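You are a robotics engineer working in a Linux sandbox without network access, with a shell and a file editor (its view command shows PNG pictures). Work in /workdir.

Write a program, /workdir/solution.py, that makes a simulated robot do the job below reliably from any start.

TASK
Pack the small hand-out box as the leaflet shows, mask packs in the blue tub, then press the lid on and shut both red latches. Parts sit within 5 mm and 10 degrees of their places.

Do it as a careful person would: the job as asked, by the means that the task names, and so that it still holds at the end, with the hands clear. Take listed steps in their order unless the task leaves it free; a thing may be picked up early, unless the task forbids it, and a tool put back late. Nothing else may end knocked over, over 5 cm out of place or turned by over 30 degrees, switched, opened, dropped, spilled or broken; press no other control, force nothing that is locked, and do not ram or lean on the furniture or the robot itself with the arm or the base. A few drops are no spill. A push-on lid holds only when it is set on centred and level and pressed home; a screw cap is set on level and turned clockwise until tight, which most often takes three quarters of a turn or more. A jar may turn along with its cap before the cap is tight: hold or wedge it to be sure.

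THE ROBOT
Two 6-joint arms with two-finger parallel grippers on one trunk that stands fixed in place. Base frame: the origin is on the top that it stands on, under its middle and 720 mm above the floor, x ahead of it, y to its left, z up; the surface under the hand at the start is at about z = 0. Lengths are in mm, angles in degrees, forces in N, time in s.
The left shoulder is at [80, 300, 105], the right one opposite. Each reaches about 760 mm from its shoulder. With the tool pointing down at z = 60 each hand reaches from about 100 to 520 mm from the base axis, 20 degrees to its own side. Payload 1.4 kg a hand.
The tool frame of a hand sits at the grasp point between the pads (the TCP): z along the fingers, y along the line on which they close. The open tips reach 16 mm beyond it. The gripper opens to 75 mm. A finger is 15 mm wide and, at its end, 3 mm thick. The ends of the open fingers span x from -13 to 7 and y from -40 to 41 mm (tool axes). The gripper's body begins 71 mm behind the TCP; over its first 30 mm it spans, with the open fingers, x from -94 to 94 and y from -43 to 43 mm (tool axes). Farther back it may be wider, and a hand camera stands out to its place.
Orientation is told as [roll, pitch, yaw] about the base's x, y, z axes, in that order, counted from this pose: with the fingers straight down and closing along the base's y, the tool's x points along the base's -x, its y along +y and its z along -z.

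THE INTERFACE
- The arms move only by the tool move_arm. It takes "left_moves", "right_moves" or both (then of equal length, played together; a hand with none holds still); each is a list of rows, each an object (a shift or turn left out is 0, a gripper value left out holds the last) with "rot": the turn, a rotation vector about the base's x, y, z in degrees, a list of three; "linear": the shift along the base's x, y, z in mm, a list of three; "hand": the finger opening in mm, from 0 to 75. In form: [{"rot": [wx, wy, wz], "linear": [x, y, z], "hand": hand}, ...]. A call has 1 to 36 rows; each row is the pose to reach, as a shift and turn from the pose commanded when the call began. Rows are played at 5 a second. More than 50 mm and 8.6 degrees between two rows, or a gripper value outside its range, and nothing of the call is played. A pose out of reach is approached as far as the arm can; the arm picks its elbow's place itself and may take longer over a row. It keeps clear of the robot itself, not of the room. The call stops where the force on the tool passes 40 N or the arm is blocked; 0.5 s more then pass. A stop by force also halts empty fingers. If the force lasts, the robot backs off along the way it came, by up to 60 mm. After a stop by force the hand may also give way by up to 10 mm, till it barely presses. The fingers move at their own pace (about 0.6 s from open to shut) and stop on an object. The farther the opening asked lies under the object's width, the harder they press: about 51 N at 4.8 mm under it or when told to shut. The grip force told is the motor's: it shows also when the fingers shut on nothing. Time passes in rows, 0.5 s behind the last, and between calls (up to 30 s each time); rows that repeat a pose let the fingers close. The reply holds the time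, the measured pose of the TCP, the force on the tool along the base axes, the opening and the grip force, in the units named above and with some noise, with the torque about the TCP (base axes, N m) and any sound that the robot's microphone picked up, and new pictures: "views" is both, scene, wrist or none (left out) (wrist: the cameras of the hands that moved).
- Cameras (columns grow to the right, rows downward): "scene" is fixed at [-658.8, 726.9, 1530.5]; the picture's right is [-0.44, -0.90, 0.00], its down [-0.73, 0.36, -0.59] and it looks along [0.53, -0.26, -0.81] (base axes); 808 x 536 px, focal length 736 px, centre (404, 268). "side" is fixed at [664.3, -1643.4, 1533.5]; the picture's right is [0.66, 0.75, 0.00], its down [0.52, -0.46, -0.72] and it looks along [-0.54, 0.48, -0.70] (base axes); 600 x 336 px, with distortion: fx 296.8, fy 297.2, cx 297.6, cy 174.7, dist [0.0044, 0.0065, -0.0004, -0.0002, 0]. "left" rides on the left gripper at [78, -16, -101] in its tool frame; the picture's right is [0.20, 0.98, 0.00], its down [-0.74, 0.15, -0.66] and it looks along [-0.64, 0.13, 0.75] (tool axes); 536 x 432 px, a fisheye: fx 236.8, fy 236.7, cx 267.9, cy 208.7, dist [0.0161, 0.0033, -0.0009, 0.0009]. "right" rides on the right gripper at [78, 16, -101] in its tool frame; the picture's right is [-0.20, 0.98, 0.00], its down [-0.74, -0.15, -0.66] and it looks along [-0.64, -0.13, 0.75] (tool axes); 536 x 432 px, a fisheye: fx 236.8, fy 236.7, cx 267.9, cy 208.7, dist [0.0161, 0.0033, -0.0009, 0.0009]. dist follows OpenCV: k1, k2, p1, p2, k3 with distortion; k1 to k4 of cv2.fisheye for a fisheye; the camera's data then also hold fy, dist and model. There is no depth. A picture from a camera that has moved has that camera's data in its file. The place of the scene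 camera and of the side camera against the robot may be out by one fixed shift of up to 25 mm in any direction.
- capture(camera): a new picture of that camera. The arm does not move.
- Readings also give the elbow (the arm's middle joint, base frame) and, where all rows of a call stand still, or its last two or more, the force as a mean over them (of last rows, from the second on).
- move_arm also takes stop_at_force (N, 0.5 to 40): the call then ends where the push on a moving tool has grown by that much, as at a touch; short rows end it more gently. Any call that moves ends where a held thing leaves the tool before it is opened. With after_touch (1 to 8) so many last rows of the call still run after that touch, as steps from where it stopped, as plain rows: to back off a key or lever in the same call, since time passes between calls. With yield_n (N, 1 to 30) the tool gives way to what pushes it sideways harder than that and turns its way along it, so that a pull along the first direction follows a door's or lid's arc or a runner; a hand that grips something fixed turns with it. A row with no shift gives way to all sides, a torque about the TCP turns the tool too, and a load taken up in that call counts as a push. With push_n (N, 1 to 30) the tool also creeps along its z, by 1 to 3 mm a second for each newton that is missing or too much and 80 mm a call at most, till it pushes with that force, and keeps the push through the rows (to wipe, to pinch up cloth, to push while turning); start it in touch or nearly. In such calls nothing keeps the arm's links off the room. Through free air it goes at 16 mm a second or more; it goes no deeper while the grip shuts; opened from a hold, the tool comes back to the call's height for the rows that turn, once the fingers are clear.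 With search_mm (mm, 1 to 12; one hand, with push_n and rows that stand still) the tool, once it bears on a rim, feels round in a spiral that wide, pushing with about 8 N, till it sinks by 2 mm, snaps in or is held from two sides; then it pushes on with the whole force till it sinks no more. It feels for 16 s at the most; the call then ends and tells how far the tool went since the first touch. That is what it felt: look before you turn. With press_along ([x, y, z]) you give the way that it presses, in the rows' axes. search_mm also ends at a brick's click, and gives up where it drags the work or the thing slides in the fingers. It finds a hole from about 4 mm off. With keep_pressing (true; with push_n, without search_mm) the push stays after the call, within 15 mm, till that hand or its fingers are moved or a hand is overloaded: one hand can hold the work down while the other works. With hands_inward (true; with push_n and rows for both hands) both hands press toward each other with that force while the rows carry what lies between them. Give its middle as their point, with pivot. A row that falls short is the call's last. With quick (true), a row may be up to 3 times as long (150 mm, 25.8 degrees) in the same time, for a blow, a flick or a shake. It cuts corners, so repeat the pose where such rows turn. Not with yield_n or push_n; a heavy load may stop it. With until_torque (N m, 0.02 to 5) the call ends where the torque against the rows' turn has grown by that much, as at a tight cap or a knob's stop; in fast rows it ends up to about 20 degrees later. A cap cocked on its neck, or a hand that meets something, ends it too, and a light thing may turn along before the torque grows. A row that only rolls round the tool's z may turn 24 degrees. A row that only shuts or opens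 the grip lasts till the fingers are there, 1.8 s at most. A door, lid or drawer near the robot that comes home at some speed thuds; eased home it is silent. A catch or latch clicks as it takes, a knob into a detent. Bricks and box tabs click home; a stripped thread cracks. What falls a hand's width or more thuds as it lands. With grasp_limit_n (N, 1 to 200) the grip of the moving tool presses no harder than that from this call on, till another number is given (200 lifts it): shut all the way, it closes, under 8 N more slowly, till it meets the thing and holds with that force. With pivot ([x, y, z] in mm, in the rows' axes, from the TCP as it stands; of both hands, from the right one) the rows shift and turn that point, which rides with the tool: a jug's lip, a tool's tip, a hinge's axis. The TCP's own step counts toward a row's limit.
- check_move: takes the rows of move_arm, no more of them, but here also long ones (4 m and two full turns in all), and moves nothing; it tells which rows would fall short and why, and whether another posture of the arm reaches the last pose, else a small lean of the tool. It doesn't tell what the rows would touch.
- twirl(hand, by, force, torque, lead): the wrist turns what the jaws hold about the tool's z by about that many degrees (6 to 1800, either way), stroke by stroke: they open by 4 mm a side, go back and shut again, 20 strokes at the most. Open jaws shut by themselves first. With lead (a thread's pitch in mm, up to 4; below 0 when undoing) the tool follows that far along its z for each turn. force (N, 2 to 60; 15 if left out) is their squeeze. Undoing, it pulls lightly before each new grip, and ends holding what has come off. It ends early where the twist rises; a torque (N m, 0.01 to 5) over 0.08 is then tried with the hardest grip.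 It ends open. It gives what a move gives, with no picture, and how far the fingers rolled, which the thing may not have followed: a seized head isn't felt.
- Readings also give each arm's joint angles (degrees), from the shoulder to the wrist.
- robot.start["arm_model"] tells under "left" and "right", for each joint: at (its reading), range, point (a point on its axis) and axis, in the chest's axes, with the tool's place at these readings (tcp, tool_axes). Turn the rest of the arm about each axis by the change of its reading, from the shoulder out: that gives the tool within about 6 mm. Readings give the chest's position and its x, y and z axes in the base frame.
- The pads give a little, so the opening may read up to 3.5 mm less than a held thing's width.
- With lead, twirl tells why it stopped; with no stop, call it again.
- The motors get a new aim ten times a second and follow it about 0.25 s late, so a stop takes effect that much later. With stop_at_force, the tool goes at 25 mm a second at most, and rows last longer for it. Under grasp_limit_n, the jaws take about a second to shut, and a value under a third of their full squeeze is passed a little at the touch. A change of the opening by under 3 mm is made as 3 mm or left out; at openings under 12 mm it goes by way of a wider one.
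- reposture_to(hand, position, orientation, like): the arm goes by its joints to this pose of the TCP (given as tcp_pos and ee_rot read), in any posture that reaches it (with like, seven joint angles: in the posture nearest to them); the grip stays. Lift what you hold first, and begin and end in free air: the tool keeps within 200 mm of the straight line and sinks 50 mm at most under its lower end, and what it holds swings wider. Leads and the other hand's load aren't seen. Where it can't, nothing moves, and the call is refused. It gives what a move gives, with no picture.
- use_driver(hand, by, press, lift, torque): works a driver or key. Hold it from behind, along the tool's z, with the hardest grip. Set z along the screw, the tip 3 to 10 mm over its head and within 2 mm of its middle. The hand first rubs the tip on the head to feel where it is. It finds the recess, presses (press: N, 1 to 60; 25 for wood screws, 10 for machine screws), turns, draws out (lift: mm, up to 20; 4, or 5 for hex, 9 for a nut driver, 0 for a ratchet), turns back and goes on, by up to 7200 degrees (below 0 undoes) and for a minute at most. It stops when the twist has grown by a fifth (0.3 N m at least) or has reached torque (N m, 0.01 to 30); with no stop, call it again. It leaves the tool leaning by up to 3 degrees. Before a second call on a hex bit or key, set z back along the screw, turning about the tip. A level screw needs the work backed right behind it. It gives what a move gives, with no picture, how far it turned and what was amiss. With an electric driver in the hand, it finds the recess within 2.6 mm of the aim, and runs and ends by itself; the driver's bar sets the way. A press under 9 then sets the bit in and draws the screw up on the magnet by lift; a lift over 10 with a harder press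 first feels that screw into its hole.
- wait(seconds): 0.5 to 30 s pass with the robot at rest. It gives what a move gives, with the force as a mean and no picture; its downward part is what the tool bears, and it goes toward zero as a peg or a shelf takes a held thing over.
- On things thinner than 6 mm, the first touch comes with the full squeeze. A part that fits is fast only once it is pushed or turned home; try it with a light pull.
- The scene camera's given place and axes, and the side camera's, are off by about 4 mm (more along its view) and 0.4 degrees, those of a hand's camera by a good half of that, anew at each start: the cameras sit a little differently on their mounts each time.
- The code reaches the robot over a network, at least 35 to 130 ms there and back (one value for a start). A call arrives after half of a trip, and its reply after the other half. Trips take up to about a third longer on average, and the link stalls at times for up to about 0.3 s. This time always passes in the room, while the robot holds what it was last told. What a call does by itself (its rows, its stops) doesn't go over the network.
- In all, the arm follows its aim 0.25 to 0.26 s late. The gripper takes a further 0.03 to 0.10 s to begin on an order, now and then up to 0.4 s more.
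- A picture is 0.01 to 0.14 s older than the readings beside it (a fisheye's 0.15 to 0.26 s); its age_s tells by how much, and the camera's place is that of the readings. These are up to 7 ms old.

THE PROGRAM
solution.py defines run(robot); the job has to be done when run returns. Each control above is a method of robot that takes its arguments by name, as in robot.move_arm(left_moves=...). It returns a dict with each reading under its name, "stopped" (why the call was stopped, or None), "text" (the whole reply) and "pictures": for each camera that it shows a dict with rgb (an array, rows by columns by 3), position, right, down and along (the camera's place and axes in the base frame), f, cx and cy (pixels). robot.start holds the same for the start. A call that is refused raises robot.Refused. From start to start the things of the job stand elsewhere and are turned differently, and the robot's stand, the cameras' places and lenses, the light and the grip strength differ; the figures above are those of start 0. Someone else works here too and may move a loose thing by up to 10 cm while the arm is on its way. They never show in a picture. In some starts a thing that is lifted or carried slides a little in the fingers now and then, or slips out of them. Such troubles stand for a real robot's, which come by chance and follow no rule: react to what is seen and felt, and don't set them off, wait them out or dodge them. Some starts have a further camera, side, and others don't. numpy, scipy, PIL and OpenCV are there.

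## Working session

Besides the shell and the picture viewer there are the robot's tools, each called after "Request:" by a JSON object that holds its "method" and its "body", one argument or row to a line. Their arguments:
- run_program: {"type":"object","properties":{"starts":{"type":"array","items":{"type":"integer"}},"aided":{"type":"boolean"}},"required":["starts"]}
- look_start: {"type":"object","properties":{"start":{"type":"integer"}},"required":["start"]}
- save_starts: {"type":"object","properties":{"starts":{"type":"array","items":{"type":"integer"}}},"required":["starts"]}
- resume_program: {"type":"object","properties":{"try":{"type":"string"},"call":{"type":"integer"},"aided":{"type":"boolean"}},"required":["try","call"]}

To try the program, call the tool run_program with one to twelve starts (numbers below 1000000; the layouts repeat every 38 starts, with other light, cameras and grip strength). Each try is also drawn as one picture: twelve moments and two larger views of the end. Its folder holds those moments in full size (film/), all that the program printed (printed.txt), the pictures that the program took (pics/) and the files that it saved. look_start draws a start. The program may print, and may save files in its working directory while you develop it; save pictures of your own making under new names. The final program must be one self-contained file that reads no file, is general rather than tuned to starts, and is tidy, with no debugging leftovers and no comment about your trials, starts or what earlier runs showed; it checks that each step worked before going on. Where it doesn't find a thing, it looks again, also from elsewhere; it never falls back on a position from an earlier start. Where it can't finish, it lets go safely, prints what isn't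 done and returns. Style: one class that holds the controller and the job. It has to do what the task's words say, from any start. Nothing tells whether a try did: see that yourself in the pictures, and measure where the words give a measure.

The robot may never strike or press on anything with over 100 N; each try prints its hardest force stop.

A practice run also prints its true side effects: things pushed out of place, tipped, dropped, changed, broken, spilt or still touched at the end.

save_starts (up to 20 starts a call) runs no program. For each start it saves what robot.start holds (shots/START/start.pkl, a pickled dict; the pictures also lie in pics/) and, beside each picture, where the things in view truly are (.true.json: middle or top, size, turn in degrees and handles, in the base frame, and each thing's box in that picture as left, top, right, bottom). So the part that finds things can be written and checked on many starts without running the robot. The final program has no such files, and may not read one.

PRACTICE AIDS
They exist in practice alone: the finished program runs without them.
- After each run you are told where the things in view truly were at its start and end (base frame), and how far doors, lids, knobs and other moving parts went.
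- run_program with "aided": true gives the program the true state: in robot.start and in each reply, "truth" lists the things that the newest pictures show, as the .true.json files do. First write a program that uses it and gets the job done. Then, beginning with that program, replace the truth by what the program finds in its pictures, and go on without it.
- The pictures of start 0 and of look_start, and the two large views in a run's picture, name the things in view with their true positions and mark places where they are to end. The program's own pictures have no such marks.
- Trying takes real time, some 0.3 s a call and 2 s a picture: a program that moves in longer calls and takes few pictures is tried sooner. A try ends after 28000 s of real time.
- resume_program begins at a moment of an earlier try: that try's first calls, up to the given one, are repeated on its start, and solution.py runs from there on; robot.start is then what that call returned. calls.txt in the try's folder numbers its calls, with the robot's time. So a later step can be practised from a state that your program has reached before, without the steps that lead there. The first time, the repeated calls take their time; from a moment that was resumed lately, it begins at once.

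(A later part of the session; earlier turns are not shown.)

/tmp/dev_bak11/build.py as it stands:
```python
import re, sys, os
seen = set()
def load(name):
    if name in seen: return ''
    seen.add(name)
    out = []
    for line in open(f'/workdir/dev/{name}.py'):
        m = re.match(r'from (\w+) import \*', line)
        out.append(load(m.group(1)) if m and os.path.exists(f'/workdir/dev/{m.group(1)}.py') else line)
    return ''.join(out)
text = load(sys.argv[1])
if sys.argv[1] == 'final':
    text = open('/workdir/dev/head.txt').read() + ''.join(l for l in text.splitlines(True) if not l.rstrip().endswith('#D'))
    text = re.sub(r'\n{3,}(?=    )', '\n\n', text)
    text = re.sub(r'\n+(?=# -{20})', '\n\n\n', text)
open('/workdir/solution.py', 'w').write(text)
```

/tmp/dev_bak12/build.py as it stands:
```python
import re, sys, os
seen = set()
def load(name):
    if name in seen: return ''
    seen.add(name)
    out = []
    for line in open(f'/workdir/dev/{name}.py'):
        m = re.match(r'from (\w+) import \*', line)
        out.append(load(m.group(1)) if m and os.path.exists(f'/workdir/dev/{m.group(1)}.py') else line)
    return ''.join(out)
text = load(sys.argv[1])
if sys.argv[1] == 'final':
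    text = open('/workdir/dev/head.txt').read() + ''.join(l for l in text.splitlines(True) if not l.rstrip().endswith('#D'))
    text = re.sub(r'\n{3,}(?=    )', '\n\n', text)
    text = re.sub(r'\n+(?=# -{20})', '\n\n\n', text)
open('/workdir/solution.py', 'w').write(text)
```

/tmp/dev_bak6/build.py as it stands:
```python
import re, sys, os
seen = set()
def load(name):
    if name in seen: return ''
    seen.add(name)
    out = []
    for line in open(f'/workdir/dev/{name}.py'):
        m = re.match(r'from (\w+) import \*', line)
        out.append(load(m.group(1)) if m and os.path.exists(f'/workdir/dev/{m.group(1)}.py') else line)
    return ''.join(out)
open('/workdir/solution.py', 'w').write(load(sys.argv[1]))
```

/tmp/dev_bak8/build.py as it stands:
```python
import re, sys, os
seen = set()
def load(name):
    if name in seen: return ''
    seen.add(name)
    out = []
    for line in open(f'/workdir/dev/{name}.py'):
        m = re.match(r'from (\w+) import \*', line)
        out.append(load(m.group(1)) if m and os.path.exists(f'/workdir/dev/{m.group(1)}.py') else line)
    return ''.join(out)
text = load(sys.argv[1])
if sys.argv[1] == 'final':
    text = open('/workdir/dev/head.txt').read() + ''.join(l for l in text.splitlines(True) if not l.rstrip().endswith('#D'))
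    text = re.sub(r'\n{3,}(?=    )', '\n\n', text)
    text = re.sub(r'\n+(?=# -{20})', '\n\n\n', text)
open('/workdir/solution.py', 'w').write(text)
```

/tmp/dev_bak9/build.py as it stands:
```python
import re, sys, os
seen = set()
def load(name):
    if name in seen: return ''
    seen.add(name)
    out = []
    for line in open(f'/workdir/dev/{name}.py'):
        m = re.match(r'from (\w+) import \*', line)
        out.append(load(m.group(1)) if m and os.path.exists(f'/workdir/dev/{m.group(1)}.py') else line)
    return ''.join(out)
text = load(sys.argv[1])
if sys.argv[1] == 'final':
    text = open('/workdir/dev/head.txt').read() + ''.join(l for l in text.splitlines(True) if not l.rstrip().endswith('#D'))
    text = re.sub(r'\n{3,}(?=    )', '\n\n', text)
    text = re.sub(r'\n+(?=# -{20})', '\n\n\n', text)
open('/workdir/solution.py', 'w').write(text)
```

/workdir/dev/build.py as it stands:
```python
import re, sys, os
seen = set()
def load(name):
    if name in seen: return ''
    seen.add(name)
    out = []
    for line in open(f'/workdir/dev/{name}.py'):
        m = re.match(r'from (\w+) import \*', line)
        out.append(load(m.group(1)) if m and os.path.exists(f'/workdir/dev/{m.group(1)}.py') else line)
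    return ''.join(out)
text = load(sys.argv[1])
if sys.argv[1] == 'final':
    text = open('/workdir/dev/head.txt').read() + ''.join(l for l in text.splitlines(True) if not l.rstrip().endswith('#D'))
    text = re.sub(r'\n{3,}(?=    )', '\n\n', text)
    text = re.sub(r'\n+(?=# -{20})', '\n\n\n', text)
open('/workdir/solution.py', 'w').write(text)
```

```bash
cd /workdir/dev; cat plan.py
```

```text
from find import *

# ---------------------------------------------------------------- planning

# How far each kind goes straight down into its place.
ENTRY = {'tub': 50.0, 'mask': 46.0, 'wipes': 30.0, 'bottle': 30.0, 'lid': 14.0}
# The gap at each pad on the way to a thing and after letting it go.
OPEN, RELEASE = 7.0, 3.0
TIP = 16.5
# How far hand and load keep above all else on their way over the table.
HEADROOM = 16.0
# How far the hand may lean across its closing line when it takes a thing; the thing then tips to meet the pads.
LEANS = {'tub': (0, 12, 22, 32, 42), 'mask': (0, -12, 12, -22, 22, -32, 32), 'bottle': (0,), 'lid': (0, -10, 10)}
LEANS['wipes'] = LEANS['mask']
DRAG_LEANS = {'lid': (0, -12, 12, -24, 24, -34, 34, -44, 44), 'box': (0,)}
# The camera mast and the arms' feet.
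FIXTURES = [slab(-51, 51, -51, 51, 0, 57), slab(-35, 35, -35, 35, 0, 96), slab(-90, 19, -19, 19, 0, 700)] + [
    b + (60, y, 0) for y in (-300, 300) for b in (slab(-40, 40, -105, 105, 0, 22), slab(-62, 62, -62, 62, 0, 160))]

# The room that the turning shoulders take, and the layer over the table in which things stand.
SHOULDERS = [slab(-75, 75, -75, 75, 0, 220) + (60, y, 0) for y in (-300, 300)], np.eye(4)
LAYER = [slab(-900, 1100, -1200, 1200, 0, 85)], np.eye(4)
# Poses from which to take a closer look at something.
STATIONS = {hand: np.array([polar(hand, out, r, z, pitch, turn) for out in range(-70, 81, 15) for r in range(130, 490, 50)
                            for z in (140, 200) for pitch in (-40, -20, 0, 15) for turn in range(-100, 101, 50)]) for hand in SIDE}


class Grip:
    """A way to take a thing: the tool's pose G in the thing's frame, and the thickness between the pads. The hand comes
    from the thing's top, turned by R and then tilted about its closing line. The fingertips pass the point at by depth.
    A bar, which has no wall below it, is taken less deep when the hand leans."""

    def __init__(self, at, R, tilt, thickness, cost, depth, flip=0, bar=False):
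        self.at, self.across, self.up, self.by_top = np.array(at, float), R[:, 1], R[:, 2], R[2, 2] > 0.9
        self.G = pose(at, R @ rz(flip) @ ry(tilt) @ DOWN) @ pose((0, 0, depth - TIP))
        self.tilt, self.thickness, self.cost, self.depth, self.bar = tilt, thickness, cost + (tilt / 30) ** 2, depth, bar

    def leaned(self, lean):
        leaning = rotv(lean * np.cross(self.up, self.across))
        return pose(self.at, leaning) @ pose(-self.at) @ self.G @ pose((0, 0, -self.bar * min(abs(lean) / 4, 5)))

    def opening(self, lean, room=OPEN):
        if self.bar:
            return self.thickness + 2 * room
        return min((self.thickness + 2 * room + 2 * self.depth * abs(np.sin(np.radians(lean)))) / np.cos(np.radians(lean)), 75)


TILTS = np.arange(-42, 43, 7)
PACKS = {'mask': 18, 'wipes': 21}
GRIPS = {
    'bottle': [Grip((0, 0, 58), rz(0), t, 17.5, 0, 9.5) for t in TILTS],
    'lid': [Grip((x, 0, 31), rz(0), t, 18, abs(x) / 15, 13.5, bar=True) for t in TILTS for x in (0, -15, 15, -30, 30)],
    'box': [Grip((x, y, 70), rz(0), t, 6, abs(x) / 30, 10.5, f) for t in TILTS[::2] for f in (0, 180) for x in (0, -30, 30) for y in (-104, 104)],
    'tub': [Grip((54, y, 37), rz(-90), t, 3, abs(y) / 40, 10.5, f) for t in TILTS[1:-1] for f in (0, 180) for y in np.arange(-72, 73, 18)]
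           + [Grip((x, 93, 37), rz(0), t, 3, 1 + abs(x) / 40, 10.5, f) for t in TILTS[1:-1] for f in (0, 180) for x in (0, -25, 25)],
    **{kind: [Grip((x, 0, 47), rz(0), t, thickness, (x / 25) ** 2, 11.5) for t in TILTS for x in (0, -17, 17, -32, 32)]
       for kind, thickness in PACKS.items()},
}
# Ways to pick up what has fallen over, in sets of one thickness: a pack from its face, or from its bottom or end.
HOLDS = {
    'bottle': [[Grip((0, 0, 19), ry(90), t, 26, 0, 6, f) for t in TILTS[::2] for f in (0, 180)]],
    **{kind: [[Grip((x, 0, 28), rx(-90), t, 56, 1 - abs(x) / 30, 4.5, f) for t in TILTS[::2] for f in (0, 180) for x in (-28, -12, 12, 28)],
              [Grip(at, R, t, thickness, 0, 11.5, f) for t in TILTS[::2] for f in (0, 180)
               for at, R in (((-15, 0, 9), rx(180)), ((15, 0, 9), rx(180)), ((37, 0, 22), ry(90)))]] for kind, thickness in PACKS.items()},
}


def turns(kind):
    """The turns that leave a thing looking the same."""
    return np.array([flat(0, 0, a) for a in range(0, 360, {'bottle': 15, 'box': 360}.get(kind, 180))])


def slanted(place, end, angle, shift):
    """A pack's pose near its place, with one end (1 or -1) dipped by an angle and that end's lower corner shifted outward."""
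    return place @ pose((end * (50 + shift), 0, 0), ry(end * angle)) @ pose((-end * 50, 0, 0))


def hand_points(width):
    """Points on the hand, each with the room that it wants."""
    along, back, thick = np.array(FINGER).T
    points = []
    for z in (16.5, 10, 4, -2, -9, -16, -23, -30, -38, -46, -54, -70):
        b, t = np.interp(-z, -along, back), np.interp(-z, -along, thick)
        points += [(x, s * (width / 2 + y), z, max(0, -z / 14 - 1)) for x in np.linspace(7, b, 2 + int((7 - b) / 14))
                   for s in (1, -1) for y in ((0, t) if x in (7, b) else (t,))]
    points += [(x, y, -78, 8) for x in (-90, -65, -40, -15, 5) for y in (-40, 0, 40)]
    points += [(80, y, -103, 22) for y in (-14, 14)] + [(35, 0, -108, 20)] + [(-44, 0, z, 48) for z in (-120, -165)]
    return np.array(points, float)


def thing_points(thing, T):
    """Points round the bottom and the top of a thing at T."""
    low, high = thing.bounds
    V = corners(np.array([low, high if thing.kind != 'lid' else high * (1, 1, 0.3)]))
    parts = [spread(V, np.array([0, 2, 6, 4, 0]) + k, 14.0) for k in (0, 1)]
    P = np.vstack([V] + [V[a] + (V[b] - V[a]) * f for a, b, f in parts])
    return np.c_[apply(T, P), np.zeros(len(P))]


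class Room:
    """Solids on the table as upright prisms. One that is as long as it is wide counts as round."""

    def __init__(self, placed, fixtures=FIXTURES):
        self.prisms = []
        for solids, T in [(fixtures, np.eye(4))] + placed:
            axis = T[:3, np.argmin(np.abs(T[2, :2]) + (0, 0.2))]
            R = rz(np.degrees(np.arctan2(axis[1], axis[0])))
            for solid in solids:
                P = apply(T, corners(solid)) @ R
                half = np.ptp(P, axis=0)[:2] / 2
                radius = half.min() if np.ptp(half) < 1 else 0
                self.prisms.append((R[:2, :2], (P.max(0) + P.min(0))[:2] / 2, half - radius, radius, P[:, 2].max()))

    def clearance(self, Ts, points, enough=12.0):
        """For each pose, the least room that the points riding on it have."""
        P = carried(Ts, points)
        low = P[..., 2] - points[:, 3]
        lowest, span = low.min(1), (norm(points[:, :3]) + points[:, 3]).max() + enough
        out = np.minimum(lowest + 1, enough)
        for R, middle, half, radius, top in self.prisms:
            near = np.flatnonzero((lowest < top + enough) & (np.max(np.abs(Ts[:, :2, 3] @ R - middle) - half, 1) < span + radius))
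            i, j = np.nonzero(low[near] < top + enough)
            if len(i):
                x, y = (np.abs(P[near[i], j, :2] @ R - middle) - half).T
                aside = np.where((x > 0) & (y > 0), np.hypot(x, y), np.maximum(x, y)) - radius - points[j, 3]
                np.minimum.at(out, near[i], np.maximum(aside, low[near[i], j] - top))
        return out


class RoomRound(Room):
    """The room round a thing that is to be taken. Its own solids keep their shape however it is tilted."""

    def __init__(self, placed, solids, T):
        super().__init__(placed)
        self.own, self.T = Room([], solids), T

    def clearance(self, Ts, points, enough=12.0):
        out = super().clearance(Ts, points, enough)
        return np.minimum(out, self.own.clearance(inv(self.T) @ Ts, points, enough)) if self.own.prisms else out


def box_points(latches):
    """Points round the foot of the box and along its latches, which reach out so far from its middle."""
    V = rounded(150, 107, 14, 20, 6)
    a, b, f = spread(V, np.r_[:len(V), 0], 8.0)
    ends = [np.c_[np.full(8, x), np.linspace(-35, 35, 8), np.full(8, 56)] for x in (-latches, latches)]
    return np.pad(np.vstack([V[a] + (V[b] - V[a]) * f] + ends), ((0, 0), (0, 1)))


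def leaflet_depth(Ts, points):
    """How deep the points come into the region where the leaflet stands."""
    P = carried(Ts, points)
    return np.max(np.minimum(P[..., 0] + points[:, 3] - 550 - 0.4 * P[..., 2], 200 - P[..., 1]), 1).clip(0)


def shoulder_depth(hand, Ts, points):
    """How deep the points come into the margin that the robot keeps round the arm's own shoulder."""
    P = carried(Ts, points) - shoulder(hand)
    return np.max(np.minimum(78 - norm(P[..., :2]), 70 - P[..., 2]) + points[:, 3], 1).clip(0)


def finger_edges(R):
    """The four long edges of the closed fingers, held as R, from their tips up."""
    return np.array([[(x, s * thick, z) for z, back, thick in FINGER for x in [(7.5, back)[k]]] for k in (0, 1) for s in (1, -1)]) @ R.T


def overhang(R):
    """How far from upright the inner side of such fingers is near the tips. The more, the better it lifts a latch."""
    edges = finger_edges(R)
    low, high = [min(np.interp(edges[:, 0, 2].max() + z, edge[:, 2], edge[:, 0]) for edge in edges) for z in (3, 11)]
    return np.degrees(np.arctan2(high - low, 8))


def behind_latch(R, angle):
    """Where such fingers bear on a latch from outside when it stands at an angle; told from its hinge."""
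    edges = finger_edges(R)
    points = np.vstack([corners(part) for part in LATCH]) @ ry(angle)
    past = np.interp(angle, (-12, 90), (9, 4))
    inner = edges[np.argsort([np.interp(edges[:, 0, 2].max() + past, edge[:, 2], edge[:, 0]) for edge in edges])[:2]]
    height = points[-2, 2] - past - inner[:, 0, 2].mean()
    out = max(np.max(points[:, 0] - np.interp(points[:, 2] - height, edge[:, 2], edge[:, 0], left=99)) for edge in edges)
    return pose((out, -np.interp(points[-2, 2] - height, inner[0, :, 2], inner[:, :, 1].mean(0)), height), R)


def before_latch(R, rise):
    """Where such fingers pass by an open latch on their way down to it."""
    return pose((9 + min(rise, 20) * np.tan(np.radians(overhang(R))), 0, rise)) @ behind_latch(R, -12)


def on_latch(R, angle):
    """Where closed fingers, held as R, stand on a latch's lip; told from its hinge."""
    tip = corners(slab(-10, 7.5, -2.8, 2.8, TIP, TIP)) @ R.T
    lowest = np.average(tip, 0, np.exp(-tip[:, 2]))
    return pose(ry(-angle) @ (27.7, 0, 11.5) - lowest, R)


def attitudes(tilts, spins):
    """Ways to hold the hand at a latch: tilted to point inward, leaning along the hinge, and spun."""
    return [(tilt, lean, ry(tilt) @ rx(lean) @ rz(spin) @ DOWN) for tilt in tilts for lean in range(-45, 46, 15) for spin in spins]


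# The ways to swing a latch up and to press it home: how awkward each is, and poses that the tool comes to.
SWINGS = [(((overhang(R) - 40) / 8) ** 2 + (lean / 40) ** 2, [before_latch(R, 0), before_latch(R, 25), behind_latch(R, 35), behind_latch(R, 85)])
          for _, lean, R in attitudes(range(18, 55, 6), range(-90, 91, 30)) if 10 < overhang(R) < 46]
PRESSES = [(((tilt - 10) / 12) ** 2 + (lean / 16) ** 2, [on_latch(R, 82)]) for tilt, lean, R in attitudes(range(-16, 25, 8), (0, 90, -90, 180))]


class Carry:
    """One trip of a thing: who takes it and how, and where it goes. Both turns are of its like turns."""

    def __init__(self, cost=np.inf, hand=None, thing=None, grip=None, lean=0, turn=None, place=None, end_turn=None, drag=False):
        self.cost, self.hand, self.thing, self.grip, self.lean = cost, hand, thing, grip, lean
        self.turn, self.place, self.end_turn, self.drag = turn, place, end_turn, drag


def cheapest(carries):
    return min(carries, key=lambda carry: carry.cost, default=Carry())


class Planner(Finder):
    """A scene that can also work out how to carry its things."""

    def standing(self, *without):
        """What is in the hand's way. A pack in its slot gives way a little."""
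        return [([b * (1, 0.75 if t.packed and t.kind in ('mask', 'wipes') else 1, 1) for b in t.solids + t.clear_solids], t.T)
                for t in self.things if not t.holder and t not in without]

    def readings(self, hand, Ts):
        return ik(hand, inv(self.foot(hand)) @ Ts) - self.errors[hand][:6]

    def eased(self, hand, T):
        """T, with the tool pitched outward as far as the wrist needs it."""
        axis = unit(np.cross(T[:3, 3] - shoulder(hand), UP))
        tries = np.tile(T, (45, 1, 1))
        tries[:, :3, :3] = Rotation.from_rotvec(np.outer(np.arange(45), axis), degrees=True).as_matrix() @ T[:3, :3]
        q = self.readings(hand, tries)
        return tries[np.argmax(np.minimum(np.minimum(HIGH[3] - q[:, 3], q[:, 2] - LOW[2]), 3))]

    def aloft(self, hand, T, points):
        """T, raised until the points on the hand are clear of all that stands on the table."""
        top = max([75] + [t.top() for t in self.things if not t.holder])
        for _ in range(3):
            lowest = np.min(apply(T, points[:, :3])[:, 2] - points[:, 3])
            T = self.eased(hand, raised(T, max(top + HEADROOM - lowest, 0)))
        return T

    def climb(self, hand, T, points, least=0):
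        """Poses from T straight up."""
        top = self.aloft(hand, raised(T, least), points)
        rises = np.linspace(0, top[2, 3] - T[2, 3], 2 + int((top[2, 3] - T[2, 3]) / 15))[1:-1]
        return [T] + [self.eased(hand, raised(T, rise)) for rise in rises] + [top]

    def wall_depth(self, Ts, points):
        return np.max(carried(Ts, points)[..., 1] + points[:, 3] + 12 - self.wall, 1).clip(0)

    def trespass(self, Ts, points):
        """How badly the points on a hand, or the wrist over them, come too near the leaflet or the wall."""
        return leaflet_depth(Ts, points) + 8 * self.wall_depth(Ts, np.vstack([points, (-CRANK, 0, -HAND - WRIST, 88)]))

    def faults(self, Ts, points):
        """How much too near the points on a hand come to anything at each of the poses."""
        return self.trespass(Ts, points) + 4 * (12 - Room(self.standing() + [SHOULDERS]).clearance(Ts, points))

    def route(self, hand, start, goal, points, stops):
        """Tool poses from start to goal: up, across and down, drawing the hand in or out where the way asks for it.
        The more often the arm has been stopped on its way, the farther the hand is drawn in."""
        up, down = self.climb(hand, start, points), self.climb(hand, goal, points)[::-1]
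        a, b = ik(hand, up[-1]), ik(hand, down[0])
        found = []
        for k, r in enumerate([(None, 380, 300, 220), (300, 220), (220,)][stops]):
            bend = 0 if r is None else (ik(hand, polar(hand, 0, r, 170, -10)) - (a + b) / 2) * (0, 1, 1, 1, 1, 0)
            shares = np.linspace(0, 1, 3 + int(np.abs(b - a).max() / 6))[1:-1]
            way = np.array([self.aloft(hand, fk(hand, a + (b - a) * f + bend * np.sin(np.pi * f) ** 0.7), points) for f in shares])
            fault = self.faults(way, points).max()
< truncated lines 275-323 >
...ng, grip, lean):
        """How wide the fingers go to take a thing; less wide in the crowded box."""
        return grip.opening(lean, RELEASE + 0.5 if self.in_box(thing) and thing.middle()[2] < 55 else OPEN)

    def options(self, hand, kind, grips, places, room, use, width, straight, lean=0):
        """The cost of a visit for each of the places, the grips in use and the like turns."""
        S = turns(kind)
        cost = np.full((len(places), len(grips), len(S)), np.inf)
        if len(use):
            Ts = np.array(places)[:, None, None] @ S[None, None] @ np.array([grips[g].leaned(lean) for g in use])[None, :, None]
            cost[:, use] = self.visit_costs(hand, Ts, room, width, straight) + (grips is not GRIPS[kind]) * 30 * Ts[..., 2, 1] ** 2
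        return cost

    def tipping(self, thing, grip, lean):
        """For each like turn, what it costs that a thing has to tip to meet the pads of a leaning hand."""
        tipped = raised(thing.T @ turns(thing.kind) @ grip.leaned(lean) @ inv(grip.G), 3)
        cramped = Room(self.standing(thing)).clearance(tipped, thing_points(thing, np.eye(4))) < 0
        return (lean / 14) ** 2 + cramped * (thing.kind in PACKS) * abs(lean) / 4

    def takes(self, hand, thing, grips, leans, use=None):
        """For each of the grips: the cost of taking a thing where it is, with the best turn and lean."""
        kind, use = thing.kind, range(len(grips)) if use is None else use
        room = RoomRound(self.standing(thing), thing.solids if kind == 'tub' else thing.clear_solids, thing.T)
        cost = np.stack([self.options(hand, kind, grips, [thing.T], room, use, self.opening(thing, grips[0], lean), 25, lean)[0]
                         + self.tipping(thing, grips[0], lean) for lean in leans], 1)
        lean, turn = np.unravel_index(cost.reshape(len(grips), -1).argmin(1), cost.shape[1:])
        tries = thing.tries[hand]
        wary = tries * (1.5 + 2 * np.random.default_rng(tries).random(len(grips)))
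        return cost.min((1, 2)) + wary + [g.cost for g in grips], turns(kind)[turn], np.array(leans)[lean]

    def puts(self, hand, thing, places, use=None, straight=None):
        """For each place and grip: the cost of putting a thing there with the best turn, and that turn."""
        grips = GRIPS[thing.kind]
        cost = self.options(hand, thing.kind, grips, places, Room(self.standing(thing)), range(len(grips)) if use is None else use,
                            grips[0].thickness + 2 * RELEASE, ENTRY[thing.kind] if straight is None else straight)
        return cost.min(2), turns(thing.kind)[cost.argmin(2)]

    def pick_up(self, thing):
        """The cheapest way to get a thing into a hand, wherever it is to go then."""
        sets, leans = (HOLDS.get(thing.kind, []), (0, -9, 9)) if thing.fallen() else ([GRIPS[thing.kind]], LEANS[thing.kind])
        found = []
        for hand in SIDE:
            for grips in sets:
                take, starts, lean = self.takes(hand, thing, grips, leans)
                found += [Carry(take[g], hand, thing, grips[g], lean[g], starts[g]) for g in np.argsort(take)[:8] if take[g] < np.inf]
        for carry in found if thing.fallen() else []:
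            carry.cost += self.handover(thing, carry.hand, inv(carry.grip.G), carry.grip.thickness).cost / 2
        return cheapest(found)

    def handover(self, thing, giver, held, thickness):
        """Where in the air the other hand can best take by its top a thing that lies as held in the giver's, and how."""
        taker, kind, room = other(giver), thing.kind, Room([LAYER])
        attitudes = Rotation.from_euler('yxz', np.mgrid[-90:91:30, -90:91:30, 0:360:20].reshape(3, -1).T, degrees=True).as_matrix()
        poses = np.array([pose((x, y, 180), R) for x in (250, 320, 390) for y in (-60, 0, 60) for R in attitudes]) @ pose(-MIDDLE[kind])

        def visits(hand, tools, width):
            Ts = tools[:, None] @ np.array([np.eye(4), pose((0, 0, -80))])
            inward = (tools[:, 1, 3] - 170 * tools[:, 1, 2] - 44 * tools[:, 1, 0]) * -SIDE[hand]
            return self.visit_costs(hand, Ts, room, width, 0).max(1) + ramp(inward, -100, 60) * 4

        cost = visits(giver, poses @ inv(held), 75) + 2 * (1 - poses[:, 2, 2])
        cost += thing.tries[taker] * 2 * np.random.default_rng(thing.tries[taker]).random(len(cost))
        poses, cost = poses[np.argsort(cost)[:1500]], np.sort(cost)[:1500]
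        theirs, found = hand_points(min(thickness + 14, 75)), []
        for grip in [grip for grip in GRIPS[kind] if grip.tilt in (-14, 0, 14)]:
            for S in turns(kind)[::3 if kind == 'bottle' else 1]:
                mine = hand_points(grip.opening(0))
                apart = np.min(norm(apply(held @ S @ grip.G, mine[:, :3])[:, None] - theirs[:, :3]) - mine[:, 3:] - theirs[:, 3])
                if apart > 10:
                    total = cost + visits(taker, poses @ S @ grip.G, 40) + grip.cost + 30 / (apart - 5)
                    found.append(Carry(total.min(), taker, None, grip, 0, S, poses[np.argmin(total)]))
        return cheapest(found)

    def direct(self, things, places):
        """The cheapest way to carry one of the things to one of the places."""
        kind, found = things[0].kind, []
        for hand in SIDE:
            put, ends = self.puts(hand, things[0], places)
            for thing in things:
                take, starts, leans = self.takes(hand, thing, GRIPS[kind], LEANS[kind], np.flatnonzero(np.isfinite(put).any(0)))
                p, g = np.unravel_index(np.argmin(put + take), put.shape)
                found.append(Carry(put[p, g] + take[g], hand, thing, GRIPS[kind][g], leans[g], starts[g], places[p], ends[p, g]))
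        return cheapest(found)

    def free(self, thing, Ts):
        """Which of the poses leave room on the table all round a thing."""
        points = thing_points(thing, np.eye(4))
        points = np.vstack([points, points * (0.5, 0.5, 1, 1)])
        others = [(t.solids + [t.bounds], raised(t.T, 150)) for t in self.things if not t.holder and t is not thing]
        return Room(others + [SHOULDERS]).clearance(raised(Ts, 20), points, 20) - self.wall_depth(Ts, points) > 14

    def spots(self, thing):
        """Poses where a thing can be stood for a new grip: on the table and, for the tub, on the empty rack."""
        yaws = {'bottle': [0], 'tub': range(0, 180, 20), 'lid': range(0, 180, 20)}.get(thing.kind, range(0, 180, 30))
        spots = np.array([flat(x, self.wall - y, a) for x in range(130, 540, 40) for y in range(200, 1300, 40) for a in yaws])
        spots = spots[leaflet_depth(spots, thing_points(thing, np.eye(4))) == 0]
        spots = spots[self.free(thing, spots)]
        box = self.all('box')[0]
        spots = spots[np.argsort(norm(spots[:, :2, 3] - box.T[:2, 3]) + 0.3 * norm(spots[:, :2, 3] - thing.T[:2, 3]))][:600]
        spots = list(spots[np.random.default_rng(0).permutation(len(spots))[:150]])
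        if thing.kind == 'tub' and not any(t.packed for t in self.things):
            spots += [box.T @ flat(14, 0, a, 28.2) for a in (70, 80, 90, 100, 110)]
        return spots

    def aside(self, hand, thing, tool):
        """A pose in which to put a carried thing down on the table near by: upright if it is held by its top."""
        held, rest = thing.T, np.eye(4)
        if not thing.grip.by_top:
            rest = laid(thing.kind, pose(R=DOWN) @ pose(-thing.middle()) @ held)
        thing.T = tool @ held
        spots = np.array([spot @ S @ rest for spot in self.spots(thing) if spot[2, 3] == 0 for S in turns(thing.kind)])
        thing.T = held
        cost = self.visit_costs(hand, spots @ inv(held), Room(self.standing()), thing.grip.opening(0), 15) + 9 * ~self.free(thing, spots)
        return spots[np.argmin(cost + norm(spots[:, :2, 3] - tool[:2, 3]) / 150)]

    def drags(self, thing):
        """Poses to which a thing can be slid toward the arms."""
        ends = []
        for d in [(x, y, 0, 0, 0, a) for x in range(-280, -20, 50) for y in range(-150, 151, 50) for a in range(-60, 61, 20)]:
            way = np.array([nudge(thing.T, np.multiply(d, f)) for f in (0.3, 0.65, 1)])
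            ends.append(way)
        ends = np.array(ends)
        return list(ends[self.free(thing, ends.reshape(-1, 4, 4)).reshape(-1, 3).all(1), 2])

    def onward(self, thing, spots, places):
        """What it would cost to carry a thing on from each of the spots."""
        kind, cost = thing.kind, 25 + norm(np.array(spots)[:, :2, 3] - places[0][:2, 3]) / 30
        for hand in SIDE:
            put = self.puts(hand, thing, places)[0].min(0) + [g.cost for g in GRIPS[kind]]
            use = [g for g in np.argsort(put)[:14] if put[g] < np.inf]
            take = self.options(hand, kind, GRIPS[kind], spots, Room(self.standing(thing)), use, GRIPS[kind][0].opening(0), 25).min(2)
            cost = np.minimum(cost, (take + put).min(1))
        return cost

    def relay(self, thing, places):
        """The cheapest first trip of a way over a free spot."""
        kind, spots, found = thing.kind, self.spots(thing), []
        onward = self.onward(thing, spots, places) if spots else None
        for hand in SIDE if spots else []:
            take, starts, leans = self.takes(hand, thing, GRIPS[kind], LEANS[kind])
            put, ends = self.puts(hand, thing, spots, [g for g in np.argsort(take)[:24] if take[g] < np.inf], 15)
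            total = put + take + onward[:, None]
            p, g = np.unravel_index(np.argmin(total), total.shape)
            found.append(Carry(total[p, g], hand, thing, GRIPS[kind][g], leans[g], starts[g], spots[p], ends[p, g]))
        return cheapest(found)

    def draw_near(self, thing, places):
        """The cheapest way to draw a thing nearer over the table."""
        ends = np.array(self.drags(thing))
        if not len(ends):
            return Carry()
        return self.slide(thing, ends, self.onward(thing, ends, places) + np.array([norm(gap(T, thing.T)) for T in ends]) / 100)

    def slide(self, thing, ends, onward):
        """The cheapest way to slide a thing to one of the ends, each with its onward cost."""
        kind, found = thing.kind, []
        for hand in SIDE:
            take, starts, leans = self.takes(hand, thing, GRIPS[kind], DRAG_LEANS[kind])
            for g in [g for g in np.argsort(take)[:6] if take[g] < np.inf]:
                tools = ends @ starts[g] @ GRIPS[kind][g].leaned(leans[g])
                total = self.visit_costs(hand, tools, Room(self.standing(thing)), 35, 20) + onward + take[g] / 2
                p = np.argmin(total)
                found.append(Carry(total[p], hand, thing, GRIPS[kind][g], leans[g], starts[g], ends[p], starts[g], drag=True))
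        return cheapest(found)

    def choose(self, things, places):
        """The next trip that brings one of the things to one of the places, or nearer to it. What has fallen over is
        only picked up, and so is a thing that stands in the way of one that can't be got at."""
        standing = sorted([t for t in things if not t.fallen()], key=lambda t: norm(t.T[:2, 3] - places[0][:2, 3]))
        best, detour = self.direct(standing, places) if standing else Carry(), Carry()
        for thing in standing if best.cost > 11 else []:
            if detour.cost > 20:
                detour = cheapest([detour, self.relay(thing, places)] + [self.draw_near(thing, places) for _ in range(thing.kind == 'lid')])
        best = detour if detour.cost + 3 < best.cost else best
        if best.cost == np.inf:
            best = cheapest([self.pick_up(thing) for thing in things if thing.fallen()])
        if best.cost == np.inf:
            near = [t for t in self.things if t not in self.kit() + things and any(
                norm(t.middle() - thing.middle()) < norm(t.bounds[1] - MIDDLE[t.kind]) + 90 for thing in things)]
            best = cheapest([self.pick_up(thing) for thing in near])
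        return best

    def make_way(self):
        """The way to slide the empty box off an arm's foot, if it stands where the shoulder would meet the lid."""
        box, points = self.all('box')[0], box_points(193)
        depth = max(shoulder_depth(hand, box.T[None], points)[0] for hand in SIDE)
        if depth < 3 or self.kit() != [box] or sum(box.tries.values()) > 1:
            return None
        ends = np.array([pose((x, y, 0)) @ box.T for x in range(0, 31, 6) for y in range(-18, 19, 6)])
        clear = Room(self.standing(box) + [SHOULDERS]).clearance(ends, points)
        carry = self.slide(box, ends, np.where(clear > 3, norm(ends[:, :2, 3] - box.T[:2, 3]) / 3 - clear, np.inf))
        return carry if carry.cost < np.inf else None

    def latching(self, hinge):
        """What it costs to shut a latch, with the hand and its attitudes to swing the latch up and to press it home."""
        found = []
        for hand in SIDE:
            swing, press = [self.visit_costs(hand, hinge @ np.array([poses for _, poses in ways]), Room([]), 0, 12).max(1)
                            + [cost for cost, _ in ways] for ways in (SWINGS, PRESSES)]
            R, pressings = SWINGS[np.argmin(swing)][1][0][:3, :3], np.array([poses[0][:3, :3] for _, poses in PRESSES])
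            press += norm(vec(R.T @ pressings)) / 150
            found.append((swing.min() + press.min(), hand, R, pressings[np.argmin(press)]))
        return min(found, key=lambda plan: plan[0])

    def slides(self, lid, moves, latches):
        """Where the closed box gets to by those of the moves that keep it as clear of the fixtures and the leaflet as it is."""
        points = box_points(latches) - (0, 0, SEAT, 0)
        ways = np.array([[nudge(lid.T, np.multiply(move, share)) for share in np.linspace(0, 1, 7)] for move in moves])
        Ts = ways.reshape(-1, 4, 4)
        clear = (Room([]).clearance(Ts, points) - leaflet_depth(Ts, points)).reshape(len(ways), -1)
        return ways[clear.min(1) > min(clear[0, 0], 8) - 1, -1]

    def make_room(self, lid, latches):
        """The way to slide and turn the closed box, if one of the latches is hard to get at where it stands."""
        def cost(T):
            return sum(self.latching(T @ turn @ HINGE)[0] for turn in latches)

        if cost(lid.T) < 4.2 * len(latches):
            return None
        ends = self.slides(lid, [(x, y, 0, 0, 0, a) for x in (0, 25) for y in (-30, 0, 30) for a in range(-60, 61, 15)], 193)
        carry = self.slide(lid, ends, np.array([cost(T) + norm(gap(T, lid.T)) / 50 for T in ends]))
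        return carry if carry.cost < cost(lid.T) else None

    def bring_home(self, lid, home):
        """The way to slide the closed box back to where it stood."""
        moves = [gap(home, lid.T) + (x, 0, 0, 0, 0, a) for x in (0, 16) for a in (-10, 0, 10)]
        ends = self.slides(lid, [np.zeros(6)] + [np.multiply(move, share) for move in moves for share in (0.5, 1)], 178)
        return self.slide(lid, ends, np.array([norm(gap(T, home)) / 4 for T in ends]))
```

```bash
cd /workdir/dev; echo '{"minutes":40,"stop":"bottle","drops":{"tub":[[0,[0.6,1.0]]],"wipes":[[1,[0.65,1.0]]]}}' > conf.json; python3 build.py devrun
```

```text
(no output)
```

Request:
{"method": "run_program", "body": {
  "starts": [170,171,168,169,174,176]
}}

```text
start 170: the program ran to its end; ended at 704 s after 216 calls; force stops 0; side effects: none; picture: runs/054_start170/film.png
truly, at the start (base frame, mm): hand-out box middle [280.0, -106.0, 38.0], turned 178.0 degrees; mask tub middle [642.0, -19.0, 22.0], turned 173.0 degrees; face mask pack middle [351.0, 76.0, 28.0], turned 20.0 degrees; pocket wipes pack middle [385.0, -373.0, 28.0], turned 169.0 degrees; pocket gel bottle middle [307.0, -284.0, 33.0], turned -13.0 degrees; face mask pack middle [277.0, 199.0, 28.0], turned 5.0 degrees; pocket wipes pack middle [126.0, -485.0, 28.0], turned -131.0 degrees; pocket gel bottle middle [509.0, -292.0, 33.0], turned -56.0 degrees; face mask pack middle [338.0, 243.0, 28.0], turned 0.0 degrees; pocket wipes pack middle [513.0, -180.0, 28.0], turned 79.0 degrees; pocket gel bottle middle [538.0, -499.0, 33.0], turned -89.0 degrees; face mask pack middle [343.0, 292.0, 28.0], turned -3.0 degrees; pocket wipes pack middle [221.0, -342.0, 28.0], turned -94.0 degrees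; pocket gel bottle middle [518.0, -618.0, 33.0], turned -114.0 degrees; face mask pack middle [208.0, 311.0, 28.0], turned -173.0 degrees; pocket wipes pack middle [420.0, -613.0, 28.0], turned 54.0 degrees
truly, at the end (base frame, mm): hand-out box middle [281.0, -107.0, 38.0], turned 178.0 degrees; mask tub middle [362.0, -111.0, 26.0], turned 178.0 degrees; face mask pack middle [359.0, -144.0, 36.0], turned -2.0 degrees; pocket wipes pack middle [249.0, -140.0, 32.0], turned 178.0 degrees; pocket gel bottle middle [307.0, -284.0, 33.0], turned -13.0 degrees; face mask pack middle [364.0, -76.0, 36.0], turned -2.0 degrees; pocket wipes pack middle [244.0, -92.0, 32.0], turned -2.0 degrees; pocket gel bottle middle [509.0, -292.0, 33.0], turned -56.0 degrees; face mask pack middle [366.0, -42.0, 36.0], turned -2.0 degrees; pocket wipes pack middle [513.0, -180.0, 28.0], turned 79.0 degrees; pocket gel bottle middle [538.0, -499.0, 33.0], turned -89.0 degrees; face mask pack middle [362.0, -111.0, 36.0], turned -2.0 degrees; pocket wipes pack middle [221.0, -342.0, 28.0], turned -94.0 degrees; pocket gel bottle middle [518.0, -618.0, 33.0], turned -114.0 degrees; face mask pack middle [361.0, -180.0, 36.0], turned -3.0 degrees; pocket wipes pack middle [420.0, -613.0, 28.0], turned 54.0 degrees
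Setback: a tub slipped out of the fingers
Setback: a wipes slipped out of the fingers
Setback: a wipes is out of reach
Setback: a wipes is out of reach
Setback: a wipes is out of reach
Setback: a wipes is out of reach
Setback: a wipes is out of reach
Setback: a wipes is out of reach
Setback: a wipes is out of reach
Setback: a wipes is out of reach
Setback: a wipes is out of reach
Setback: a wipes is out of reach
Setback: a wipes is out of reach
Setback: a wipes is out of reach
Setback: a wipes is out of reach
Setback: a wipes is out of reach
Not done: wipes, wipes, wipes, wipes, bottle, bottle, bottle, bottle, bottle, lid, latch, latch

start 171: the program ran to its end; ended at 618 s after 194 calls; force stops 0; side effects: none; picture: runs/054_start171/film.png
truly, at the start (base frame, mm): hand-out box middle [264.0, 137.0, 38.0], turned -95.0 degrees; mask tub middle [565.0, 207.0, 22.0], turned 86.0 degrees; face mask pack middle [105.0, 438.0, 28.0], turned -69.0 degrees; pocket wipes pack middle [390.0, -119.0, 28.0], turned 109.0 degrees; pocket gel bottle middle [465.0, -14.0, 33.0], turned -8.0 degrees; face mask pack middle [326.0, 356.0, 28.0], turned 14.0 degrees; pocket wipes pack middle [260.0, -161.0, 28.0], turned -93.0 degrees; pocket gel bottle middle [433.0, 115.0, 33.0], turned 16.0 degrees; face mask pack middle [328.0, 425.0, 28.0], turned 25.0 degrees; pocket wipes pack middle [378.0, -267.0, 28.0], turned 106.0 degrees; pocket gel bottle middle [458.0, -221.0, 33.0], turned -42.0 degrees; face mask pack middle [401.0, 690.0, 28.0], turned -1.0 degrees; pocket wipes pack middle [322.0, -423.0, 28.0], turned -143.0 degrees; pocket gel bottle middle [449.0, -373.0, 33.0], turned 87.0 degrees; face mask pack middle [316.0, 542.0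, 28.0], turned 40.0 degrees; pocket wipes pack middle [200.0, -321.0, 28.0], turned 115.0 degrees
truly, at the end (base frame, mm): hand-out box middle [264.0, 135.0, 38.0], turned -95.0 degrees; mask tub middle [268.0, 216.0, 26.0], turned 85.0 degrees; face mask pack middle [335.0, 209.0, 36.0], turned 85.0 degrees; pocket wipes pack middle [329.0, 94.0, 32.0], turned 85.0 degrees; pocket gel bottle middle [465.0, -14.0, 33.0], turned -8.0 degrees; face mask pack middle [233.0, 219.0, 36.0], turned -95.0 degrees; pocket wipes pack middle [228.0, 103.0, 32.0], turned -95.0 degrees; pocket gel bottle middle [433.0, 115.0, 33.0], turned 16.0 degrees; face mask pack middle [267.0, 214.0, 36.0], turned -95.0 degrees; pocket wipes pack middle [294.0, 97.0, 32.0], turned -94.0 degrees; pocket gel bottle middle [458.0, -221.0, 33.0], turned -42.0 degrees; face mask pack middle [199.0, 222.0, 36.0], turned -95.0 degrees; pocket wipes pack middle [193.0, 106.0, 32.0], turned -95.0 degrees; pocket gel bottle middle [449.0, -373.0, 33.0], turned 87.0 degrees; face mask pack middle [301.0, 212.0, 36.0], turned -95.0 degrees; pocket wipes pack middle [260.0, 100.0, 32.0], turned -95.0 degrees
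Setback: a tub slipped out of the fingers
Setback: a wipes slipped out of the fingers
stop

start 168: the program ran to its end; ended at 987 s after 256 calls; force stops 0; side effects: none; picture: runs/054_start168/film.png
truly, at the start (base frame, mm): hand-out box middle [316.0, 125.0, 38.0], turned -104.0 degrees; mask tub middle [569.0, 137.0, 22.0], turned 178.0 degrees; face mask pack middle [358.0, 344.0, 28.0], turned -3.0 degrees; pocket wipes pack middle [453.0, -180.0, 28.0], turned -70.0 degrees; pocket gel bottle middle [535.0, -34.0, 33.0], turned -101.0 degrees; face mask pack middle [408.0, 469.0, 28.0], turned 69.0 degrees; pocket wipes pack middle [343.0, -185.0, 28.0], turned 15.0 degrees; pocket gel bottle middle [520.0, -224.0, 33.0], turned 117.0 degrees; face mask pack middle [139.0, 416.0, 28.0], turned -48.0 degrees; pocket wipes pack middle [498.0, -97.0, 28.0], turned -3.0 degrees; pocket gel bottle middle [536.0, -366.0, 33.0], turned -76.0 degrees; face mask pack middle [378.0, 623.0, 28.0], turned 30.0 degrees; pocket wipes pack middle [432.0, -295.0, 28.0], turned -20.0 degrees; pocket gel bottle middle [164.0, -116.0, 33.0], turned 70.0 degrees; face mask pack middle [267.0, 443.0, 28.0], turned 28.0 degrees; pocket wipes pack middle [265.0, -337.0, 28.0], turned -54.0 degrees
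truly, at the end (base frame, mm): hand-out box middle [343.0, 116.0, 38.0], turned -101.0 degrees; mask tub middle [355.0, 195.0, 26.0], turned -101.0 degrees; face mask pack middle [287.0, 208.0, 36.0], turned -101.0 degrees; pocket wipes pack middle [453.0, -180.0, 28.0], turned -70.0 degrees; pocket gel bottle middle [535.0, -34.0, 33.0], turned -101.0 degrees; face mask pack middle [354.0, 195.0, 36.0], turned -101.0 degrees; pocket wipes pack middle [302.0, 89.0, 32.0], turned 79.0 degrees; pocket gel bottle middle [520.0, -224.0, 33.0], turned 117.0 degrees; face mask pack middle [388.0, 187.0, 36.0], turned 78.0 degrees; pocket wipes pack middle [498.0, -97.0, 28.0], turned -3.0 degrees; pocket gel bottle middle [536.0, -366.0, 33.0], turned -76.0 degrees; face mask pack middle [421.0, 182.0, 36.0], turned -101.0 degrees; pocket wipes pack middle [258.0, 92.0, 46.0], turned 79.0 degrees; pocket gel bottle middle [164.0, -116.0, 33.0], turned 70.0 degrees; face mask pack middle [321.0, 201.0, 36.0], turned -101.0 degrees; pocket wipes pack middle [265.0, -337.0, 28.0], turned -54.0 degrees
Setback: a tub slipped out of the fingers
Setback: a wipes slipped out of the fingers
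Not done: wipes, wipes, wipes, wipes, bottle, bottle, bottle, bottle, bottle, lid, latch, latch

start 169: the program ran to its end; ended at 685 s after 211 calls; force stops 0; side effects: none; picture: runs/054_start169/film.png
truly, at the start (base frame, mm): hand-out box middle [334.0, -9.0, 38.0], turned -99.0 degrees; mask tub middle [602.0, 55.0, 22.0], turned -121.0 degrees; face mask pack middle [357.0, 246.0, 28.0], turned 108.0 degrees; pocket wipes pack middle [237.0, -522.0, 28.0], turned -164.0 degrees; pocket gel bottle middle [543.0, -77.0, 33.0], turned 162.0 degrees; face mask pack middle [190.0, 219.0, 28.0], turned -6.0 degrees; pocket wipes pack middle [410.0, -298.0, 28.0], turned 32.0 degrees; pocket gel bottle middle [520.0, -199.0, 33.0], turned -159.0 degrees; face mask pack middle [340.0, 386.0, 28.0], turned 170.0 degrees; pocket wipes pack middle [514.0, -384.0, 28.0], turned -118.0 degrees; pocket gel bottle middle [377.0, -222.0, 33.0], turned 22.0 degrees; face mask pack middle [367.0, 475.0, 28.0], turned -108.0 degrees; pocket wipes pack middle [301.0, -413.0, 28.0], turned -177.0 degrees; pocket gel bottle middle [246.0, -310.0, 33.0], turned 151.0 degrees; face mask pack middle [205.0, 487.0, 28.0], turned 148.0 degrees; pocket wipes pack middle [443.0, -510.0, 28.0], turned 85.0 degrees
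truly, at the end (base frame, mm): hand-out box middle [334.0, -8.0, 38.0], turned -99.0 degrees; mask tub middle [345.0, 72.0, 26.0], turned -99.0 degrees; face mask pack middle [378.0, 67.0, 36.0], turned 81.0 degrees; pocket wipes pack middle [262.0, -27.0, 32.0], turned -101.0 degrees; pocket gel bottle middle [543.0, -77.0, 33.0], turned 162.0 degrees; face mask pack middle [412.0, 62.0, 36.0], turned 82.0 degrees; pocket wipes pack middle [330.0, -39.0, 32.0], turned 81.0 degrees; pocket gel bottle middle [520.0, -199.0, 33.0], turned -159.0 degrees; face mask pack middle [310.0, 76.0, 36.0], turned 82.0 degrees; pocket wipes pack middle [396.0, -49.0, 32.0], turned -100.0 degrees; pocket gel bottle middle [377.0, -222.0, 33.0], turned 22.0 degrees; face mask pack middle [344.0, 73.0, 36.0], turned 81.0 degrees; pocket wipes pack middle [296.0, -34.0, 32.0], turned -99.0 degrees; pocket gel bottle middle [246.0, -310.0, 33.0], turned 151.0 degrees; face mask pack middle [277.0, 84.0, 36.0], turned 82.0 degrees; pocket wipes pack middle [362.0, -44.0, 32.0], turned -100.0 degrees
Setback: a tub slipped out of the fingers
Setback: a tub slipped out of the fingers
Setback: a wipes slipped out of the fingers
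Setback: a wipes slipped out of the fingers
stop

start 174: the program ran to its end; ended at 603 s after 165 calls; force stops 0; side effects: none; picture: runs/054_start174/film.png
truly, at the start (base frame, mm): hand-out box middle [247.0, -26.0, 38.0], turned 4.0 degrees; mask tub middle [618.0, 46.0, 22.0], turned -68.0 degrees; face mask pack middle [285.0, 261.0, 28.0], turned -25.0 degrees; pocket wipes pack middle [261.0, -225.0, 28.0], turned -81.0 degrees; pocket gel bottle middle [536.0, -152.0, 33.0], turned 143.0 degrees; face mask pack middle [290.0, 164.0, 28.0], turned 7.0 degrees; pocket wipes pack middle [414.0, -171.0, 28.0], turned 0.0 degrees; pocket gel bottle middle [499.0, -253.0, 33.0], turned 112.0 degrees; face mask pack middle [261.0, 341.0, 28.0], turned -11.0 degrees; pocket wipes pack middle [259.0, -520.0, 28.0], turned 177.0 degrees; pocket gel bottle middle [462.0, -94.0, 33.0], turned 29.0 degrees; face mask pack middle [349.0, 402.0, 28.0], turned 10.0 degrees; pocket wipes pack middle [428.0, -324.0, 28.0], turned 173.0 degrees; pocket gel bottle middle [381.0, -556.0, 33.0], turned 125.0 degrees; face mask pack middle [285.0, 522.0, 28.0], turned 131.0 degrees; pocket wipes pack middle [299.0, -394.0, 28.0], turned -16.0 degrees
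truly, at the end (base frame, mm): hand-out box middle [246.0, -27.0, 38.0], turned 4.0 degrees; mask tub middle [166.0, -35.0, 26.0], turned -177.0 degrees; face mask pack middle [167.0, 0.0, 36.0], turned 3.0 degrees; pocket wipes pack middle [261.0, -225.0, 28.0], turned -81.0 degrees; pocket gel bottle middle [536.0, -152.0, 33.0], turned 143.0 degrees; face mask pack middle [165.0, 33.0, 36.0], turned 3.0 degrees; pocket wipes pack middle [414.0, -171.0, 28.0], turned 0.0 degrees; pocket gel bottle middle [499.0, -253.0, 33.0], turned 112.0 degrees; face mask pack middle [168.0, -68.0, 36.0], turned 3.0 degrees; pocket wipes pack middle [259.0, -520.0, 28.0], turned 177.0 degrees; pocket gel bottle middle [462.0, -94.0, 33.0], turned 29.0 degrees; face mask pack middle [167.0, -34.0, 36.0], turned 3.0 degrees; pocket wipes pack middle [277.0, -3.0, 33.0], turned -176.0 degrees; pocket gel bottle middle [381.0, -556.0, 33.0], turned 125.0 degrees; face mask pack middle [169.0, -102.0, 36.0], turned 3.0 degrees; pocket wipes pack middle [279.0, -59.0, 32.0], turned 3.0 degrees
Setback: a tub slipped out of the fingers
Setback: a wipes slipped out of the fingers
Setback: a wipes is out of reach
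Setback: a wipes is out of reach
Setback: a wipes is out of reach
Setback: a wipes is out of reach
Setback: a wipes is out of reach
Setback: a wipes is out of reach
Setback: a wipes is out of reach
Setback: a wipes is out of reach
Setback: a wipes is out of reach
Setback: a wipes is out of reach
Setback: a wipes is out of reach
Setback: a wipes is out of reach
Setback: a wipes is out of reach
Setback: a wipes is out of reach
Not done: wipes, wipes, wipes, wipes, bottle, bottle, bottle, bottle, bottle, lid, latch, latch

start 176: the program ran to its end; ended at 828 s after 257 calls; force stops 0; side effects: none; picture: runs/054_start176/film.png
truly, at the start (base frame, mm): hand-out box middle [277.0, 54.0, 38.0], turned -9.0 degrees; mask tub middle [602.0, 156.0, 22.0], turned -168.0 degrees; face mask pack middle [256.0, 272.0, 28.0], turned 169.0 degrees; pocket wipes pack middle [520.0, -31.0, 28.0], turned -30.0 degrees; pocket gel bottle middle [221.0, -119.0, 33.0], turned -69.0 degrees; face mask pack middle [330.0, 593.0, 28.0], turned -41.0 degrees; pocket wipes pack middle [499.0, -356.0, 28.0], turned 2.0 degrees; pocket gel bottle middle [449.0, -214.0, 33.0], turned -154.0 degrees; face mask pack middle [273.0, 358.0, 28.0], turned 25.0 degrees; pocket wipes pack middle [423.0, -461.0, 28.0], turned 165.0 degrees; pocket gel bottle middle [526.0, -221.0, 33.0], turned -14.0 degrees; face mask pack middle [167.0, 466.0, 28.0], turned -81.0 degrees; pocket wipes pack middle [322.0, -256.0, 28.0], turned 154.0 degrees; pocket gel bottle middle [245.0, -180.0, 33.0], turned -37.0 degrees; face mask pack middle [312.0, 500.0, 28.0], turned 36.0 degrees; pocket wipes pack middle [367.0, -337.0, 28.0], turned -170.0 degrees
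truly, at the end (base frame, mm): hand-out box middle [276.0, 55.0, 38.0], turned -9.0 degrees; mask tub middle [195.0, 70.0, 26.0], turned -9.0 degrees; face mask pack middle [196.0, 71.0, 36.0], turned 171.0 degrees; pocket wipes pack middle [520.0, -31.0, 28.0], turned -30.0 degrees; pocket gel bottle middle [221.0, -119.0, 33.0], turned -69.0 degrees; face mask pack middle [184.0, 3.0, 36.0], turned -9.0 degrees; pocket wipes pack middle [499.0, -356.0, 28.0], turned 2.0 degrees; pocket gel bottle middle [449.0, -214.0, 33.0], turned -154.0 degrees; face mask pack middle [201.0, 104.0, 36.0], turned -9.0 degrees; pocket wipes pack middle [423.0, -461.0, 28.0], turned 165.0 degrees; pocket gel bottle middle [526.0, -221.0, 33.0], turned -14.0 degrees; face mask pack middle [205.0, 138.0, 36.0], turned 171.0 degrees; pocket wipes pack middle [298.0, -8.0, 43.0], turned 172.0 degrees; pocket gel bottle middle [245.0, -180.0, 33.0], turned -37.0 degrees; face mask pack middle [189.0, 38.0, 36.0], turned -9.0 degrees; pocket wipes pack middle [303.0, 21.0, 33.0], turned 171.0 degrees
Setback: a tub slipped out of the fingers
Setback: a wipes slipped out of the fingers
Not done: wipes, wipes, wipes, wipes, bottle, bottle, bottle, bottle, bottle, lid, latch, latch
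```

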